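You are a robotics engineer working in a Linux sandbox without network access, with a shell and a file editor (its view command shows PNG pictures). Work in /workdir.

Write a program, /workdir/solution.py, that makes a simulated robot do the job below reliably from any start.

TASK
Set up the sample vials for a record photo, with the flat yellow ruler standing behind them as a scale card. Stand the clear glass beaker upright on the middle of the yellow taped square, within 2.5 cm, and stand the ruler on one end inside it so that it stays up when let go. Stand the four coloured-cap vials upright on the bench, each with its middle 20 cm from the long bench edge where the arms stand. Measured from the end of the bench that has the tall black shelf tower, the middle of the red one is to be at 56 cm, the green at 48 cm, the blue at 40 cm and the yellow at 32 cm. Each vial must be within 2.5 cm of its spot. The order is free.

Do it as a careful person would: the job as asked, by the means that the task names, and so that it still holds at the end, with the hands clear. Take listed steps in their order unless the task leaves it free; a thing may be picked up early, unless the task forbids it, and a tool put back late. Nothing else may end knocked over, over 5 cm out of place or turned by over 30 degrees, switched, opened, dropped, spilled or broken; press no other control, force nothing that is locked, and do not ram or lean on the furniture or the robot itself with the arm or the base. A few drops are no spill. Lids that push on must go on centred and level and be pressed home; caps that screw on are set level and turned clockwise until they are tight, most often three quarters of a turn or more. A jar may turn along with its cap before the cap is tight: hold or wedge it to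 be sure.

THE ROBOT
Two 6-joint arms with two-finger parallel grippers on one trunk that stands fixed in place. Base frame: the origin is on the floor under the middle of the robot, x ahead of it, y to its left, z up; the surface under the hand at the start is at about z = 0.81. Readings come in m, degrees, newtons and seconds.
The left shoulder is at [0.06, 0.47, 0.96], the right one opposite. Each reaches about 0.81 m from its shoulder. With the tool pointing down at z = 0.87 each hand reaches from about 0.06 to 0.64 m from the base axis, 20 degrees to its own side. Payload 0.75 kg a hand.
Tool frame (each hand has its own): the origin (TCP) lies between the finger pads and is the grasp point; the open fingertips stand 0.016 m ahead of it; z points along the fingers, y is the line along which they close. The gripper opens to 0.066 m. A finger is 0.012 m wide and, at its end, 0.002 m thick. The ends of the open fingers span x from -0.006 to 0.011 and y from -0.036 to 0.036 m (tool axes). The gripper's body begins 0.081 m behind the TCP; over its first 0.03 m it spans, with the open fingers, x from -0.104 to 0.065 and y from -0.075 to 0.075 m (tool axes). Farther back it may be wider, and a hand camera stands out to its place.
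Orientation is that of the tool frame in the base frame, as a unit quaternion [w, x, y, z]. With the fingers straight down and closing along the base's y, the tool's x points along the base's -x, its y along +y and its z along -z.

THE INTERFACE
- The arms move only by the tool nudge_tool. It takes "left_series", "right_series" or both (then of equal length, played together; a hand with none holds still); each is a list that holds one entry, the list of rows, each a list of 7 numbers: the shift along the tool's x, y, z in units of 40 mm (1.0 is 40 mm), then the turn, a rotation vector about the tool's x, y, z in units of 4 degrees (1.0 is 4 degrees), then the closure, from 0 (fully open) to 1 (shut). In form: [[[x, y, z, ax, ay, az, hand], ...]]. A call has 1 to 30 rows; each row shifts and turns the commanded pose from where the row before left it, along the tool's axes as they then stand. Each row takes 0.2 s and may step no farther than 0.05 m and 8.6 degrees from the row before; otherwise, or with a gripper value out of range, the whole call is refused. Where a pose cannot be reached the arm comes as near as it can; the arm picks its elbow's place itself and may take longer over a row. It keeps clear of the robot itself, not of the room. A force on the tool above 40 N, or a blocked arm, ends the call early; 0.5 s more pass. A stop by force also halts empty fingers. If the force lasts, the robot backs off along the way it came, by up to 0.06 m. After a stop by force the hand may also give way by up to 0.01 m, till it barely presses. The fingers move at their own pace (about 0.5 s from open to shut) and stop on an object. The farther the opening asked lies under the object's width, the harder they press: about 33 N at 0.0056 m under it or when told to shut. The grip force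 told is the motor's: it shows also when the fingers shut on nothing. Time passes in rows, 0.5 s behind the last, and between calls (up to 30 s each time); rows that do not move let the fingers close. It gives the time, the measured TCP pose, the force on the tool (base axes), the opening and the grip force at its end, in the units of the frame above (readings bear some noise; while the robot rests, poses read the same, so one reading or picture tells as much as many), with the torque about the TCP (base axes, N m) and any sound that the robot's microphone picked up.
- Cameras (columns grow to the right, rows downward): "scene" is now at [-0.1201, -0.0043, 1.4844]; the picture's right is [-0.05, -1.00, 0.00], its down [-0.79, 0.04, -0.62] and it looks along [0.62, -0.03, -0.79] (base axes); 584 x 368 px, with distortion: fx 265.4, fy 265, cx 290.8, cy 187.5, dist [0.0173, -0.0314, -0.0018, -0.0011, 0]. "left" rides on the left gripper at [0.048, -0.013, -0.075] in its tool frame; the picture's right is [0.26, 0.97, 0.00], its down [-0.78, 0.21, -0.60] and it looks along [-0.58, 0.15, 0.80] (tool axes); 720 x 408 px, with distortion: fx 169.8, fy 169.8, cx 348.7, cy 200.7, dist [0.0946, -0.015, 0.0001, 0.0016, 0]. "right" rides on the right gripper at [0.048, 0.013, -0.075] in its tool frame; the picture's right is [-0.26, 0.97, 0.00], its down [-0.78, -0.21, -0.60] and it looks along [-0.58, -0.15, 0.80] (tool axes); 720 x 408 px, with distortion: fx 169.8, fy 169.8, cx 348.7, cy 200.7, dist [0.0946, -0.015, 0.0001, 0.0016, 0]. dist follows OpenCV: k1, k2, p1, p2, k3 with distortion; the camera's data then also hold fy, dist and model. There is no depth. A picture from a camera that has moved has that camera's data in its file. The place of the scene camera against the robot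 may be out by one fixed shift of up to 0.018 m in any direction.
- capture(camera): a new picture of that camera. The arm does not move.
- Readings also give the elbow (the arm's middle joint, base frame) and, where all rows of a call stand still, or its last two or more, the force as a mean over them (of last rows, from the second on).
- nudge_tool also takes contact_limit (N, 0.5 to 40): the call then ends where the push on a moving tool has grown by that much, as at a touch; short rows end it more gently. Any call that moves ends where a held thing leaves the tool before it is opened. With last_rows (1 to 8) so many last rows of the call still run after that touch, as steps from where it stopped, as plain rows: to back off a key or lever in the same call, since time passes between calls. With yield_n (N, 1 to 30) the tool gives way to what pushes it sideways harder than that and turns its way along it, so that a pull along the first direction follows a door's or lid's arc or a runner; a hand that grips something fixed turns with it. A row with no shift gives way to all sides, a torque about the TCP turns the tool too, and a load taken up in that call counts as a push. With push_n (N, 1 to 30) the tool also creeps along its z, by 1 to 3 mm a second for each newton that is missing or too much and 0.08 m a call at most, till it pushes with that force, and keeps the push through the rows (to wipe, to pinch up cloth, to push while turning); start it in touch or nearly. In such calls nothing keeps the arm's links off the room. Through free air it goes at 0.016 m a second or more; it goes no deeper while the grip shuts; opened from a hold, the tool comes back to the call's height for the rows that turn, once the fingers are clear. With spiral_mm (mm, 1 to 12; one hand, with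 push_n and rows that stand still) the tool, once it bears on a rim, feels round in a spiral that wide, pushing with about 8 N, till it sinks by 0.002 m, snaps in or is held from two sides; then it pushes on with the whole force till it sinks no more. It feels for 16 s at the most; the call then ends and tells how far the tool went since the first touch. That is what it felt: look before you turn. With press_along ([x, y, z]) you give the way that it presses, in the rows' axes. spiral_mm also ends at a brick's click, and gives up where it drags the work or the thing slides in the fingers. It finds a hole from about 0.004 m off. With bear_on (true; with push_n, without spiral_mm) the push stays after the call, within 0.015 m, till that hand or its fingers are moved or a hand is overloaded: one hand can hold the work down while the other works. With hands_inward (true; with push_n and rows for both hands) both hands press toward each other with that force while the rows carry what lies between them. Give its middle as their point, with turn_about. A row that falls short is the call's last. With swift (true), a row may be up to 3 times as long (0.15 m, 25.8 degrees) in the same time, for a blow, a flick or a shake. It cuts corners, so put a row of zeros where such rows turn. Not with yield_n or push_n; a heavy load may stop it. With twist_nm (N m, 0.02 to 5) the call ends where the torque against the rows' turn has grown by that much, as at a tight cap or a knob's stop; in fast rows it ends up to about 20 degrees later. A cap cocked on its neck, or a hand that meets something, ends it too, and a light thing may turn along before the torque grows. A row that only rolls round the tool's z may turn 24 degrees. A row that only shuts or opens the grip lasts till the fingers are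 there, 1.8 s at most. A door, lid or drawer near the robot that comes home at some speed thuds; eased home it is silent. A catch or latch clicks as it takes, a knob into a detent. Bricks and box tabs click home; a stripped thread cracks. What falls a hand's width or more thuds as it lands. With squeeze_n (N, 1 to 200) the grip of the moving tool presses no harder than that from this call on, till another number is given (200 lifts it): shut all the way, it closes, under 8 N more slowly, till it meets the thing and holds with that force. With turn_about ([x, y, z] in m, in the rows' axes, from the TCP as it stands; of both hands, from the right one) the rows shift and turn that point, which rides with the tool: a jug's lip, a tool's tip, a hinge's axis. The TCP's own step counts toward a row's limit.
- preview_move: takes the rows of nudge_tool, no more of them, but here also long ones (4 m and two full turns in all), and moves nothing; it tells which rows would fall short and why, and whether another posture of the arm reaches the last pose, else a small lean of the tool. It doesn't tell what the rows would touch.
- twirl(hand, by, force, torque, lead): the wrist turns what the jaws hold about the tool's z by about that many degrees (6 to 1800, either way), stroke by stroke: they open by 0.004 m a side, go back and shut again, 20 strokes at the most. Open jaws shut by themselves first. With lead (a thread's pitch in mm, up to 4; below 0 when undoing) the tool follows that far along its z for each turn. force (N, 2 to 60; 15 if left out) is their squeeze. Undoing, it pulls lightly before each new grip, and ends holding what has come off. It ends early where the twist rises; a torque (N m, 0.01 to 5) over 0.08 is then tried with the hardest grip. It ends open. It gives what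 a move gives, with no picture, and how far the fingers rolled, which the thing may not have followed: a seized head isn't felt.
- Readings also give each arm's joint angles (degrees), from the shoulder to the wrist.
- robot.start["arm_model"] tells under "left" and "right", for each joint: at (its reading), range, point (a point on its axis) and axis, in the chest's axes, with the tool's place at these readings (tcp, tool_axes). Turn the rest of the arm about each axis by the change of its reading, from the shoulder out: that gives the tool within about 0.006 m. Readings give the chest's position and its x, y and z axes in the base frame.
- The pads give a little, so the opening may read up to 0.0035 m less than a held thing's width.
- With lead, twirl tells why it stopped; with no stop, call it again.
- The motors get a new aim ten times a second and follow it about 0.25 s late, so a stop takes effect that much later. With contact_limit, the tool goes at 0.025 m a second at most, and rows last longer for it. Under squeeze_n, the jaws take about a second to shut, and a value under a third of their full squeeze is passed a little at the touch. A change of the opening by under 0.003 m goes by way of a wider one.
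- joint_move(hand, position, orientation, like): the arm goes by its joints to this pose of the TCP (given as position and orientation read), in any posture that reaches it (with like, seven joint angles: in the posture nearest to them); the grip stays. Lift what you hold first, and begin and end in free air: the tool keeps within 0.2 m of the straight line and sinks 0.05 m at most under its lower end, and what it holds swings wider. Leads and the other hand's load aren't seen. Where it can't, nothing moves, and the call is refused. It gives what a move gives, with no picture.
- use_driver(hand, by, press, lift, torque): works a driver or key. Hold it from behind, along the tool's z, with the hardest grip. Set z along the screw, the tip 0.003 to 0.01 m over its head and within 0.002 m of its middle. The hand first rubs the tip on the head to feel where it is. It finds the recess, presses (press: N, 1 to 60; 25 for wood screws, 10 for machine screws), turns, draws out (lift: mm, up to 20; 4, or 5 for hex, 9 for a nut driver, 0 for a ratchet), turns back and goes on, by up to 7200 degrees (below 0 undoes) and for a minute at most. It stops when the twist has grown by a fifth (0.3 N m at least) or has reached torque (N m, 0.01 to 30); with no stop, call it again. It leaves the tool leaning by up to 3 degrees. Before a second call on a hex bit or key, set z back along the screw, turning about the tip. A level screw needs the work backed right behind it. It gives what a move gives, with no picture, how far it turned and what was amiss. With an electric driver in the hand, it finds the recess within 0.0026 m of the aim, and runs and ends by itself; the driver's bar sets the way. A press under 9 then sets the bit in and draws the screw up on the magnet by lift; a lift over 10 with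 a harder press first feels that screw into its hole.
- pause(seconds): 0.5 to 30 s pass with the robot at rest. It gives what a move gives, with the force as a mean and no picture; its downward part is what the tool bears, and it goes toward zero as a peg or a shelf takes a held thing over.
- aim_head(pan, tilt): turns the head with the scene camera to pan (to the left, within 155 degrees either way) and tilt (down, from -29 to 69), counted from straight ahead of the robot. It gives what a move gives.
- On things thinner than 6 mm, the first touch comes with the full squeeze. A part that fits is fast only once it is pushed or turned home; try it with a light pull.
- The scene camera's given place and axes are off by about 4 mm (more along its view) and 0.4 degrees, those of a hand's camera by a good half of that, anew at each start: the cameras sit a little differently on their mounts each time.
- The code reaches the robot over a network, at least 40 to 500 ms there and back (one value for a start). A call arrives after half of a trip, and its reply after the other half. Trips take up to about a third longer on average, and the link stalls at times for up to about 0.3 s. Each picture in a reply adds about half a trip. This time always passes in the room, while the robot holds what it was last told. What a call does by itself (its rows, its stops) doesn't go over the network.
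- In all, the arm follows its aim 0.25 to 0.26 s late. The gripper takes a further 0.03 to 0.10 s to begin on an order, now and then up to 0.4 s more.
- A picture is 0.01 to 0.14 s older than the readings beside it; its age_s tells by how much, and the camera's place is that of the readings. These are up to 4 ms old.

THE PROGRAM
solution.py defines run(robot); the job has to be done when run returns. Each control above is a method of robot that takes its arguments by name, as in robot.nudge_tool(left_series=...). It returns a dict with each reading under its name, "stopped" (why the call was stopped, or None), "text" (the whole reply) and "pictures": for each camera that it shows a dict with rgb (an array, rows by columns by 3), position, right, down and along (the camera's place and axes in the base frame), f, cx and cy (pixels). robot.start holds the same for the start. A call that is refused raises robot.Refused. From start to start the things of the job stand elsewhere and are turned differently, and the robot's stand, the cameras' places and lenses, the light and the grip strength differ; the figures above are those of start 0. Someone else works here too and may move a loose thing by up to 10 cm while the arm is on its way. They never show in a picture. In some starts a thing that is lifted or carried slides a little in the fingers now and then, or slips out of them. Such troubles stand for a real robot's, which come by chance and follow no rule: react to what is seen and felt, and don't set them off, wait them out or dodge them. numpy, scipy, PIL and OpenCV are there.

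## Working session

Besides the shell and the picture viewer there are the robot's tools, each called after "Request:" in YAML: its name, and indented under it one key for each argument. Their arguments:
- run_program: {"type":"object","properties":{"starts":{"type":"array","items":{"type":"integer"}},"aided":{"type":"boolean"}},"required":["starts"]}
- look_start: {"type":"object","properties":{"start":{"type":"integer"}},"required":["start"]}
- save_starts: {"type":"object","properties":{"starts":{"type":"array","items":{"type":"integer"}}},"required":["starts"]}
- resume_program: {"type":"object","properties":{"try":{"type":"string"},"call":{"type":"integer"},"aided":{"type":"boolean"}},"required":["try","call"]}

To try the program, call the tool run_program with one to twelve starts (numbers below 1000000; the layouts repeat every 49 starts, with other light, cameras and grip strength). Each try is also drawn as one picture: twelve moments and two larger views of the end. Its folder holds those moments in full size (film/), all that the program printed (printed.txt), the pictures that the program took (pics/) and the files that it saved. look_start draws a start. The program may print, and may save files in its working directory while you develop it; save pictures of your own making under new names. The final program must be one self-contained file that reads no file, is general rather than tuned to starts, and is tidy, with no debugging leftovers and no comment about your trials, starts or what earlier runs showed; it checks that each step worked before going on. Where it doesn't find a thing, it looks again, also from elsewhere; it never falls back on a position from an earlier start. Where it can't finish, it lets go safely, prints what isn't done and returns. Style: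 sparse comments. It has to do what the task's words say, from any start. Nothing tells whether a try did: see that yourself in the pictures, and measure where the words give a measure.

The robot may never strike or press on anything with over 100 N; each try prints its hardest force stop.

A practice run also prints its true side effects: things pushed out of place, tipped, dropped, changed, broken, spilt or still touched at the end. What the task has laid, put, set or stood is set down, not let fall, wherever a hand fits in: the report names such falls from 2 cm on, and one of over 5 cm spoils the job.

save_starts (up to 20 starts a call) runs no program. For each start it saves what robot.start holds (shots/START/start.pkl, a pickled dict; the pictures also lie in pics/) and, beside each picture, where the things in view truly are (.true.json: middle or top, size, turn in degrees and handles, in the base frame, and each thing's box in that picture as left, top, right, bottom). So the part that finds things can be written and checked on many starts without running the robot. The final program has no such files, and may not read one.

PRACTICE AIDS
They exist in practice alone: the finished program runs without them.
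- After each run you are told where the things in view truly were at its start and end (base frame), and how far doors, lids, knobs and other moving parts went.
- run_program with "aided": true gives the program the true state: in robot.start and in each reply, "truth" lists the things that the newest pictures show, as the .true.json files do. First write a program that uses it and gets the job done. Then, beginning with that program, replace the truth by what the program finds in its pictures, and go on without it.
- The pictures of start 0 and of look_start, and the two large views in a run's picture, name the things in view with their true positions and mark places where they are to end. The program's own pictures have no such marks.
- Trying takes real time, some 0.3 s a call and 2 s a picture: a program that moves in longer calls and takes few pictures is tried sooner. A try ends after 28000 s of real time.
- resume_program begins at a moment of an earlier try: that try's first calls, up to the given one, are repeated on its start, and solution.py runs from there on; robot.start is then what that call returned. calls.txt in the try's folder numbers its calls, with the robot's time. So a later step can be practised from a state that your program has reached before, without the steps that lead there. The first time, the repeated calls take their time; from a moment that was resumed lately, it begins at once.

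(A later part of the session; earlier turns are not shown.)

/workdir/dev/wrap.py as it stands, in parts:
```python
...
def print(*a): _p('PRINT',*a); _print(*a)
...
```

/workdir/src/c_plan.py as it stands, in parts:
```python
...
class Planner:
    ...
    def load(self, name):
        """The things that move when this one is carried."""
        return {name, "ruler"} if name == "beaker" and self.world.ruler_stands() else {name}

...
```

Request:
run_program:
  starts: [20,21,22,23,24,25,26,27,28,29]

```text
start 20: the program ran to its end; ended at 384 s after 174 calls; force stops 0; side effects: none; picture: runs/037_start20/film.png
truly, at the start (base frame, m): sample vial middle [0.427, 0.342, 0.833], turned 179.0 degrees; black bench top [0.588, 0.265, 0.81], turned -90.0 degrees; sample vial middle [0.486, 0.319, 0.833], turned -170.0 degrees; lab beaker middle [0.588, -0.04, 0.857], turned 94.0 degrees; yellow taped square top [0.542, 0.09, 0.81], turned -90.0 degrees; ruler middle [0.337, 0.09, 0.811], turned -90.0 degrees; sample vial middle [0.408, -0.132, 0.833], turned -20.0 degrees; sample vial middle [0.497, -0.15, 0.833], turned 24.0 degrees; microplate lid middle [0.589, 0.24, 0.823], turned -90.0 degrees; microplate middle [0.589, 0.24, 0.817], turned -90.0 degrees; vial rack middle [0.602, 0.41, 0.824], turned -90.0 degrees
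truly, at the end (base frame, m): sample vial middle [0.434, 0.217, 0.833], turned 152.0 degrees; black bench top [0.588, 0.265, 0.81], turned -90.0 degrees; sample vial middle [0.436, 0.136, 0.833], turned 169.0 degrees; lab beaker middle [0.544, 0.092, 0.857], turned 134.0 degrees; yellow taped square top [0.542, 0.09, 0.81], turned -90.0 degrees; ruler middle [0.595, 0.086, 0.951], turned -8.0 degrees; sample vial middle [0.436, 0.055, 0.833], turned 27.0 degrees; sample vial middle [0.435, -0.023, 0.833], turned 37.0 degrees; vial rack middle [0.602, 0.41, 0.824], turned -90.0 degrees; microplate lid middle [0.589, 0.24, 0.823], turned -90.0 degrees; microplate middle [0.589, 0.24, 0.817], turned -90.0 degrees; microplate middle [0.597, 0.585, 0.817], turned -88.0 degrees
truly, parts that move: front clamp jaw slides from -1 (shut) to 3 (open) mm: -1.1 at the start, -1.1 to -1.1 on the way, -1.1 at the end; rear clamp jaw slides from -1 (shut) to 3 (open) mm: -1.1 at the start, -1.1 to -1.1 on the way, -1.1 at the end; clamp valve turns from 0 (shut) to 90 (open) degrees: 0 at the start, 0 to 0 on the way, 0 at the end; air pump switch turns from 0 (shut) to 90 (open) degrees: 0 at the start, 0 to 0 on the way, 0 at the end; emergency stop slides from 0 (shut) to 6 (open) mm: 0 at the start, 0 to 0 on the way, 0 at the end
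everything is in place

start 21: the program ran to its end; ended at 329 s after 156 calls; force stops 0; side effects: none; picture: runs/037_start21/film.png
truly, at the start (base frame, m): sample vial middle [0.32, 0.274, 0.833], turned 172.0 degrees; black bench top [0.588, 0.215, 0.81], turned -90.0 degrees; sample vial middle [0.41, 0.238, 0.833], turned -150.0 degrees; lab beaker middle [0.468, -0.105, 0.857], turned 0.0 degrees; yellow taped square top [0.542, 0.04, 0.81], turned -90.0 degrees; ruler middle [0.285, -0.036, 0.811], turned -99.0 degrees; sample vial middle [0.316, -0.221, 0.833], turned -44.0 degrees; sample vial middle [0.376, -0.193, 0.833], turned -9.0 degrees; microplate lid middle [0.504, 0.19, 0.823], turned -90.0 degrees; microplate middle [0.504, 0.19, 0.817], turned -90.0 degrees; vial rack middle [0.517, 0.36, 0.824], turned -90.0 degrees
truly, at the end (base frame, m): sample vial middle [0.435, 0.163, 0.833], turned 172.0 degrees; black bench top [0.588, 0.215, 0.81], turned -90.0 degrees; sample vial middle [0.433, 0.081, 0.833], turned -164.0 degrees; lab beaker middle [0.547, 0.039, 0.857], turned 21.0 degrees; yellow taped square top [0.542, 0.04, 0.81], turned -90.0 degrees; ruler middle [0.598, 0.027, 0.952], turned -15.0 degrees; sample vial middle [0.438, 0.008, 0.833], turned -13.0 degrees; sample vial middle [0.435, -0.075, 0.833], turned -4.0 degrees; vial rack middle [0.517, 0.36, 0.824], turned -90.0 degrees; microplate middle [0.512, 0.535, 0.817], turned -88.0 degrees; microplate lid middle [0.504, 0.19, 0.823], turned -90.0 degrees; microplate middle [0.504, 0.19, 0.817], turned -90.0 degrees; test weight stand middle [0.512, 0.71, 0.818], turned -90.0 degrees
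truly, parts that move: front clamp jaw slides from -1 (shut) to 3 (open) mm: -1.1 at the start, -1.1 to -1.1 on the way, -1.1 at the end; rear clamp jaw slides from -1 (shut) to 3 (open) mm: -1.1 at the start, -1.1 to -1.1 on the way, -1.1 at the end; clamp valve turns from 0 (shut) to 90 (open) degrees: 0 at the start, 0 to 0 on the way, 0 at the end
everything is in place

start 22: the program ran to its end; ended at 318 s after 156 calls; force stops 0; side effects: none; picture: runs/037_start22/film.png
truly, at the start (base frame, m): sample vial middle [0.412, 0.295, 0.833], turned -57.0 degrees; black bench top [0.588, 0.215, 0.81], turned -90.0 degrees; sample vial middle [0.486, 0.254, 0.833], turned -38.0 degrees; lab beaker middle [0.611, -0.191, 0.857], turned 41.0 degrees; yellow taped square top [0.542, 0.04, 0.81], turned -90.0 degrees; ruler middle [0.345, 0.032, 0.811], turned -94.0 degrees; sample vial middle [0.41, -0.151, 0.833], turned 22.0 degrees; sample vial middle [0.467, -0.174, 0.833], turned 120.0 degrees; microplate lid middle [0.57, 0.19, 0.823], turned -90.0 degrees; microplate middle [0.57, 0.19, 0.817], turned -90.0 degrees; vial rack middle [0.583, 0.36, 0.824], turned -90.0 degrees
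truly, at the end (base frame, m): sample vial middle [0.435, 0.163, 0.833], turned -82.0 degrees; black bench top [0.588, 0.215, 0.81], turned -90.0 degrees; sample vial middle [0.435, 0.082, 0.833], turned -57.0 degrees; lab beaker middle [0.539, 0.032, 0.857], turned 22.0 degrees; yellow taped square top [0.542, 0.04, 0.81], turned -90.0 degrees; ruler middle [0.589, 0.019, 0.952], turned -16.0 degrees; sample vial middle [0.439, 0.01, 0.833], turned 54.0 degrees; sample vial middle [0.435, -0.072, 0.833], turned 130.0 degrees; vial rack middle [0.583, 0.36, 0.824], turned -90.0 degrees; microplate middle [0.578, 0.535, 0.817], turned -88.0 degrees; microplate lid middle [0.57, 0.19, 0.823], turned -90.0 degrees; microplate middle [0.57, 0.19, 0.817], turned -90.0 degrees
truly, parts that move: front clamp jaw slides from -1 (shut) to 3 (open) mm: -1.1 at the start, -1.1 to -1.1 on the way, -1.1 at the end; rear clamp jaw slides from -1 (shut) to 3 (open) mm: -1.1 at the start, -1.1 to -1.1 on the way, -1.1 at the end; clamp valve turns from 0 (shut) to 90 (open) degrees: 0 at the start, 0 to 0 on the way, 0 at the end; air pump switch turns from 0 (shut) to 90 (open) degrees: 0 at the start, 0 to 0 on the way, 0 at the end; emergency stop slides from 0 (shut) to 6 (open) mm: 0 at the start, 0 to 0 on the way, 0 at the end
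everything is in place

start 23: the program ran to its end; ended at 327 s after 157 calls; force stops 0; side effects: none; picture: runs/037_start23/film.png
truly, at the start (base frame, m): sample vial middle [0.424, 0.19, 0.833], turned 108.0 degrees; black bench top [0.588, 0.165, 0.81], turned -90.0 degrees; sample vial middle [0.489, 0.211, 0.833], turned -175.0 degrees; lab beaker middle [0.691, -0.172, 0.857], turned 94.0 degrees; yellow taped square top [0.542, -0.01, 0.81], turned -90.0 degrees; ruler middle [0.348, -0.019, 0.811], turned 77.0 degrees; sample vial middle [0.405, -0.242, 0.833], turned -120.0 degrees; sample vial middle [0.481, -0.233, 0.833], turned 55.0 degrees; microplate lid middle [0.581, 0.14, 0.823], turned -90.0 degrees; microplate middle [0.581, 0.14, 0.817], turned -90.0 degrees
truly, at the end (base frame, m): sample vial middle [0.439, 0.113, 0.833], turned 102.0 degrees; black bench top [0.588, 0.165, 0.81], turned -90.0 degrees; sample vial middle [0.439, 0.033, 0.833], turned 142.0 degrees; lab beaker middle [0.539, -0.017, 0.857], turned 116.0 degrees; yellow taped square top [0.542, -0.01, 0.81], turned -90.0 degrees; ruler middle [0.585, 0.005, 0.951], turned 24.0 degrees; sample vial middle [0.436, -0.042, 0.833], turned -105.0 degrees; sample vial middle [0.435, -0.123, 0.833], turned 70.0 degrees; microplate middle [0.589, 0.485, 0.817], turned -88.0 degrees; vial rack middle [0.594, 0.31, 0.824], turned -90.0 degrees; twenty gram test weight middle [0.589, 0.626, 0.827], turned -90.0 degrees; fifty gram test weight middle [0.589, 0.657, 0.831], turned -90.0 degrees
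truly, parts that move: front clamp jaw slides from -1 (shut) to 3 (open) mm: -1.1 at the start, -1.1 to -1.1 on the way, -1.1 at the end; rear clamp jaw slides from -1 (shut) to 3 (open) mm: -1.1 at the start, -1.1 to -1.1 on the way, -1.1 at the end; clamp valve turns from 0 (shut) to 90 (open) degrees: 0 at the start, 0 to 0 on the way, 0 at the end; air pump switch turns from 0 (shut) to 90 (open) degrees: 0 at the start, 0 to 0 on the way, 0 at the end; emergency stop slides from 0 (shut) to 6 (open) mm: 0 at the start, 0 to 0 on the way, 0 at the end
everything is in place

start 24: the program ran to its end; ended at 332 s after 156 calls; force stops 0; side effects: none; picture: runs/037_start24/film.png
truly, at the start (base frame, m): sample vial middle [0.407, 0.258, 0.833], turned 13.0 degrees; black bench top [0.588, 0.215, 0.81], turned -90.0 degrees; sample vial middle [0.492, 0.233, 0.833], turned -89.0 degrees; lab beaker middle [0.641, -0.073, 0.857], turned -180.0 degrees; yellow taped square top [0.542, 0.04, 0.81], turned -90.0 degrees; ruler middle [0.353, 0.102, 0.811], turned 93.0 degrees; sample vial middle [0.382, -0.23, 0.833], turned -98.0 degrees; sample vial middle [0.46, -0.203, 0.833], turned -12.0 degrees; microplate lid middle [0.589, 0.19, 0.823], turned -90.0 degrees; microplate middle [0.589, 0.19, 0.817], turned -90.0 degrees
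truly, at the end (base frame, m): sample vial middle [0.436, 0.165, 0.833], turned 5.0 degrees; black bench top [0.588, 0.215, 0.81], turned -90.0 degrees; sample vial middle [0.436, 0.084, 0.833], turned -106.0 degrees; lab beaker middle [0.541, 0.039, 0.857], turned -157.0 degrees; yellow taped square top [0.542, 0.04, 0.81], turned -90.0 degrees; ruler middle [0.589, 0.024, 0.951], turned 163.0 degrees; sample vial middle [0.436, 0.007, 0.833], turned -58.0 degrees; sample vial middle [0.436, -0.072, 0.833], turned 0.0 degrees; vial rack middle [0.602, 0.36, 0.824], turned -90.0 degrees; microplate middle [0.597, 0.535, 0.817], turned -88.0 degrees; microplate lid middle [0.589, 0.19, 0.823], turned -90.0 degrees; microplate middle [0.589, 0.19, 0.817], turned -90.0 degrees
truly, parts that move: front clamp jaw slides from -1 (shut) to 3 (open) mm: -1.1 at the start, -1.1 to -1.1 on the way, -1.1 at the end; rear clamp jaw slides from -1 (shut) to 3 (open) mm: -1.1 at the start, -1.1 to -1.1 on the way, -1.1 at the end; clamp valve turns from 0 (shut) to 90 (open) degrees: 0 at the start, 0 to 0 on the way, 0 at the end; emergency stop slides from 0 (shut) to 6 (open) mm: 0 at the start, 0 to 0 on the way, 0 at the end; air pump switch turns from 0 (shut) to 90 (open) degrees: 0 at the start, 0 to 0 on the way, 0 at the end
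everything is in place

start 25: the program ran to its end; ended at 311 s after 153 calls; force stops 0; side effects: none; picture: runs/037_start25/film.png
truly, at the start (base frame, m): sample vial middle [0.332, 0.305, 0.833], turned -3.0 degrees; black bench top [0.588, 0.265, 0.81], turned -90.0 degrees; sample vial middle [0.409, 0.314, 0.833], turned 71.0 degrees; lab beaker middle [0.402, 0.042, 0.857], turned -53.0 degrees; yellow taped square top [0.542, 0.09, 0.81], turned -90.0 degrees; ruler middle [0.272, 0.003, 0.811], turned 88.0 degrees; sample vial middle [0.33, -0.15, 0.833], turned 93.0 degrees; sample vial middle [0.407, -0.179, 0.833], turned -114.0 degrees; microplate lid middle [0.511, 0.24, 0.823], turned -90.0 degrees; microplate middle [0.511, 0.24, 0.817], turned -90.0 degrees; vial rack middle [0.524, 0.41, 0.824], turned -90.0 degrees
truly, at the end (base frame, m): sample vial middle [0.436, 0.216, 0.833], turned -5.0 degrees; black bench top [0.588, 0.265, 0.81], turned -90.0 degrees; sample vial middle [0.435, 0.136, 0.833], turned 41.0 degrees; lab beaker middle [0.544, 0.086, 0.857], turned -21.0 degrees; yellow taped square top [0.542, 0.09, 0.81], turned -90.0 degrees; ruler middle [0.595, 0.078, 0.952], turned -8.0 degrees; sample vial middle [0.436, 0.057, 0.833], turned 122.0 degrees; sample vial middle [0.436, -0.022, 0.833], turned -79.0 degrees; vial rack middle [0.524, 0.41, 0.824], turned -90.0 degrees; microplate lid middle [0.511, 0.24, 0.823], turned -90.0 degrees; microplate middle [0.511, 0.24, 0.817], turned -90.0 degrees; microplate middle [0.519, 0.585, 0.817], turned -88.0 degrees
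truly, parts that move: front clamp jaw slides from -1 (shut) to 3 (open) mm: -1.1 at the start, -1.1 to -1.1 on the way, -1.1 at the end; rear clamp jaw slides from -1 (shut) to 3 (open) mm: -1.1 at the start, -1.1 to -1.1 on the way, -1.1 at the end; clamp valve turns from 0 (shut) to 90 (open) degrees: 0 at the start, 0 to 0 on the way, 0 at the end; air pump switch turns from 0 (shut) to 90 (open) degrees: 0 at the start, 0 to 0 on the way, 0 at the end; emergency stop slides from 0 (shut) to 6 (open) mm: 0 at the start, 0 to 0 on the way, 0 at the end
everything is in place

start 26: the program ran to its end; ended at 346 s after 156 calls; force stops 0; side effects: none; picture: runs/037_start26/film.png
truly, at the start (base frame, m): sample vial middle [0.419, 0.324, 0.833], turned 137.0 degrees; black bench top [0.588, 0.265, 0.81], turned -90.0 degrees; sample vial middle [0.487, 0.292, 0.833], turned -130.0 degrees; lab beaker middle [0.644, 0.062, 0.857], turned -33.0 degrees; yellow taped square top [0.542, 0.09, 0.81], turned -90.0 degrees; ruler middle [0.324, 0.071, 0.811], turned 101.0 degrees; sample vial middle [0.385, -0.156, 0.833], turned 147.0 degrees; sample vial middle [0.45, -0.167, 0.833], turned 35.0 degrees; microplate lid middle [0.577, 0.24, 0.823], turned -90.0 degrees; microplate middle [0.577, 0.24, 0.817], turned -90.0 degrees; vial rack middle [0.59, 0.41, 0.824], turned -90.0 degrees
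truly, at the end (base frame, m): sample vial middle [0.438, 0.214, 0.833], turned 112.0 degrees; black bench top [0.588, 0.265, 0.81], turned -90.0 degrees; sample vial middle [0.436, 0.133, 0.833], turned -149.0 degrees; lab beaker middle [0.543, 0.081, 0.857], turned -8.0 degrees; yellow taped square top [0.542, 0.09, 0.81], turned -90.0 degrees; ruler middle [0.595, 0.073, 0.951], turned 172.0 degrees; sample vial middle [0.435, 0.057, 0.833], turned -176.0 degrees; sample vial middle [0.437, -0.021, 0.833], turned 71.0 degrees; vial rack middle [0.59, 0.41, 0.824], turned -90.0 degrees; microplate lid middle [0.577, 0.24, 0.823], turned -90.0 degrees; microplate middle [0.577, 0.24, 0.817], turned -90.0 degrees; microplate middle [0.585, 0.585, 0.817], turned -88.0 degrees
truly, parts that move: front clamp jaw slides from -1 (shut) to 3 (open) mm: -1.1 at the start, -1.1 to -1.1 on the way, -1.1 at the end; rear clamp jaw slides from -1 (shut) to 3 (open) mm: -1.1 at the start, -1.1 to -1.1 on the way, -1.1 at the end; clamp valve turns from 0 (shut) to 90 (open) degrees: 0 at the start, 0 to 0 on the way, 0 at the end; air pump switch turns from 0 (shut) to 90 (open) degrees: 0 at the start, 0 to 0 on the way, 0 at the end; emergency stop slides from 0 (shut) to 6 (open) mm: 0 at the start, 0 to 0 on the way, 0 at the end
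everything is in place

start 27: the program ran to its end; ended at 317 s after 157 calls; force stops 0; side effects: none; picture: runs/037_start27/film.png
truly, at the start (base frame, m): sample vial middle [0.389, 0.312, 0.833], turned -48.0 degrees; black bench top [0.588, 0.265, 0.81], turned -90.0 degrees; sample vial middle [0.478, 0.28, 0.833], turned -142.0 degrees; lab beaker middle [0.541, 0.002, 0.857], turned -116.0 degrees; yellow taped square top [0.542, 0.09, 0.81], turned -90.0 degrees; ruler middle [0.302, 0.061, 0.811], turned 96.0 degrees; sample vial middle [0.37, -0.162, 0.833], turned 103.0 degrees; sample vial middle [0.447, -0.16, 0.833], turned -56.0 degrees; microplate lid middle [0.569, 0.24, 0.823], turned -90.0 degrees; microplate middle [0.569, 0.24, 0.817], turned -90.0 degrees; vial rack middle [0.582, 0.41, 0.824], turned -90.0 degrees
truly, at the end (base frame, m): sample vial middle [0.437, 0.214, 0.833], turned -69.0 degrees; black bench top [0.588, 0.265, 0.81], turned -90.0 degrees; sample vial middle [0.435, 0.136, 0.833], turned -159.0 degrees; lab beaker middle [0.537, 0.093, 0.857], turned -98.0 degrees; yellow taped square top [0.542, 0.09, 0.81], turned -90.0 degrees; ruler middle [0.588, 0.085, 0.951], turned 172.0 degrees; sample vial middle [0.437, 0.058, 0.833], turned 138.0 degrees; sample vial middle [0.437, -0.02, 0.833], turned -21.0 degrees; vial rack middle [0.582, 0.41, 0.824], turned -90.0 degrees; microplate lid middle [0.569, 0.24, 0.823], turned -90.0 degrees; microplate middle [0.569, 0.24, 0.817], turned -90.0 degrees; microplate middle [0.577, 0.585, 0.817], turned -88.0 degrees
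truly, parts that move: front clamp jaw slides from -1 (shut) to 3 (open) mm: -1.1 at the start, -1.1 to -1.1 on the way, -1.1 at the end; rear clamp jaw slides from -1 (shut) to 3 (open) mm: -1.1 at the start, -1.1 to -1.1 on the way, -1.1 at the end; clamp valve turns from 0 (shut) to 90 (open) degrees: 0 at the start, 0 to 0 on the way, 0 at the end; air pump switch turns from 0 (shut) to 90 (open) degrees: 0 at the start, 0 to 0 on the way, 0 at the end; emergency stop slides from 0 (shut) to 6 (open) mm: 0 at the start, 0 to 0 on the way, 0 at the end
everything is in place

start 28: the program ran to its end; ended at 477 s after 192 calls; force stops 0; side effects: none; picture: runs/037_start28/film.png
truly, at the start (base frame, m): sample vial middle [0.38, 0.337, 0.833], turned -134.0 degrees; black bench top [0.638, 0.265, 0.81], turned -90.0 degrees; sample vial middle [0.471, 0.29, 0.833], turned 90.0 degrees; lab beaker middle [0.547, -0.123, 0.857], turned 35.0 degrees; yellow taped square top [0.592, 0.09, 0.81], turned -90.0 degrees; ruler middle [0.335, 0.039, 0.811], turned -72.0 degrees; sample vial middle [0.363, -0.15, 0.833], turned 172.0 degrees; sample vial middle [0.458, -0.134, 0.833], turned 25.0 degrees; microplate lid middle [0.56, 0.24, 0.823], turned -90.0 degrees; microplate middle [0.56, 0.24, 0.817], turned -90.0 degrees
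truly, at the end (base frame, m): sample vial middle [0.487, 0.215, 0.833], turned -166.0 degrees; black bench top [0.638, 0.265, 0.81], turned -90.0 degrees; sample vial middle [0.486, 0.136, 0.833], turned 76.0 degrees; lab beaker middle [0.595, 0.089, 0.857], turned 55.0 degrees; yellow taped square top [0.592, 0.09, 0.81], turned -90.0 degrees; ruler middle [0.643, 0.075, 0.952], turned -19.0 degrees; sample vial middle [0.487, 0.059, 0.833], turned -159.0 degrees; sample vial middle [0.485, -0.021, 0.833], turned 56.0 degrees; vial rack middle [0.573, 0.41, 0.824], turned -90.0 degrees; microplate lid middle [0.56, 0.24, 0.823], turned -90.0 degrees; microplate middle [0.56, 0.24, 0.817], turned -90.0 degrees; microplate middle [0.568, 0.585, 0.817], turned -88.0 degrees
truly, parts that move: front clamp jaw slides from -1 (shut) to 3 (open) mm: -1.1 at the start, -1.1 to -1.1 on the way, -1.1 at the end; rear clamp jaw slides from -1 (shut) to 3 (open) mm: -1.1 at the start, -1.1 to -1.1 on the way, -1.1 at the end; clamp valve turns from 0 (shut) to 90 (open) degrees: 0 at the start, 0 to 0 on the way, 0 at the end; air pump switch turns from 0 (shut) to 90 (open) degrees: 0 at the start, 0 to 0 on the way, 0 at the end
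everything is in place

start 29: the program ran to its end; ended at 415 s after 187 calls; force stops 0; side effects: none; picture: runs/037_start29/film.png
truly, at the start (base frame, m): sample vial middle [0.476, 0.315, 0.833], turned 59.0 degrees; black bench top [0.638, 0.265, 0.81], turned -90.0 degrees; sample vial middle [0.558, 0.279, 0.833], turned 123.0 degrees; lab beaker middle [0.519, 0.008, 0.857], turned 95.0 degrees; yellow taped square top [0.592, 0.09, 0.81], turned -90.0 degrees; ruler middle [0.397, 0.114, 0.811], turned 73.0 degrees; sample vial middle [0.451, -0.16, 0.833], turned -178.0 degrees; sample vial middle [0.535, -0.134, 0.833], turned -170.0 degrees; microplate lid middle [0.639, 0.24, 0.823], turned -90.0 degrees; microplate middle [0.639, 0.24, 0.817], turned -90.0 degrees; vial rack middle [0.652, 0.41, 0.824], turned -90.0 degrees
truly, at the end (base frame, m): sample vial middle [0.487, 0.214, 0.833], turned 49.0 degrees; black bench top [0.638, 0.265, 0.81], turned -90.0 degrees; sample vial middle [0.486, 0.135, 0.833], turned 107.0 degrees; lab beaker middle [0.587, 0.089, 0.857], turned 104.0 degrees; yellow taped square top [0.592, 0.09, 0.81], turned -90.0 degrees; ruler middle [0.636, 0.077, 0.951], turned 165.0 degrees; sample vial middle [0.484, 0.054, 0.833], turned -141.0 degrees; sample vial middle [0.488, -0.022, 0.833], turned -134.0 degrees; vial rack middle [0.652, 0.41, 0.824], turned -90.0 degrees; microplate lid middle [0.639, 0.24, 0.823], turned -90.0 degrees
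truly, parts that move: front clamp jaw slides from -1 (shut) to 3 (open) mm: -1.1 at the start, -1.1 to -1.1 on the way, -1.1 at the end; rear clamp jaw slides from -1 (shut) to 3 (open) mm: -1.1 at the start, -1.1 to -1.1 on the way, -1.1 at the end; clamp valve turns from 0 (shut) to 90 (open) degrees: 0 at the start, 0 to 0 on the way, 0 at the end; emergency stop slides from 0 (shut) to 6 (open) mm: 0 at the start, 0 to 0 on the way, 0 at the end; air pump switch turns from 0 (shut) to 90 (open) degrees: 0 at the start, 0 to 0 on the way, 0 at the end
ruler: the left arm was stopped: stopped in row 11 (left hand): the held thing left the tool; the commanded pose is now the measured one
everything is in place
```

```bash
cd /workdir; ls runs/037_start20; cat shots/0/pics/*scene*.true.json 2>/dev/null | python3 -c "
import sys,json
d=json.load(sys.stdin); d=d if isinstance(d,list) else d.get('things',d)
for t in d:
    if 'bench' in t['name'] or 'square' in t['name']: print(t)
"; python3 - <<'E'
import cv2,glob,numpy as np
ims=[]
for s in range(20,30):
    f=sorted(glob.glob(f'/workdir/runs/037_start{s}/pics/*scene.png'))[-1]; im=cv2.imread(f)[60:260,170:410]
    im=cv2.resize(im,None,fx=1.6,fy=1.6,interpolation=cv2.INTER_CUBIC); cv2.putText(im,str(s),(5,20),0,.7,(0,255,0),2); ims.append(im)
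ims+=[ims[0]*0]*2
cv2.imwrite('/workdir/view/ends37.jpg',np.vstack([np.hstack(ims[i:i+4]) for i in (0,4,8)]))
E
```

```text
calls.txt
film
film.png
pics
printed.txt
solution.py
{'name': 'black bench', 'top': [0.588, 0.115, 0.81], 'size': [1.21, 0.7], 'yaw': -90.0, 'box': [21, 48, 455, 249]}
{'name': 'yellow taped square', 'top': [0.542, -0.06, 0.81], 'size': [0.09, 0.09], 'yaw': -90.0}
```

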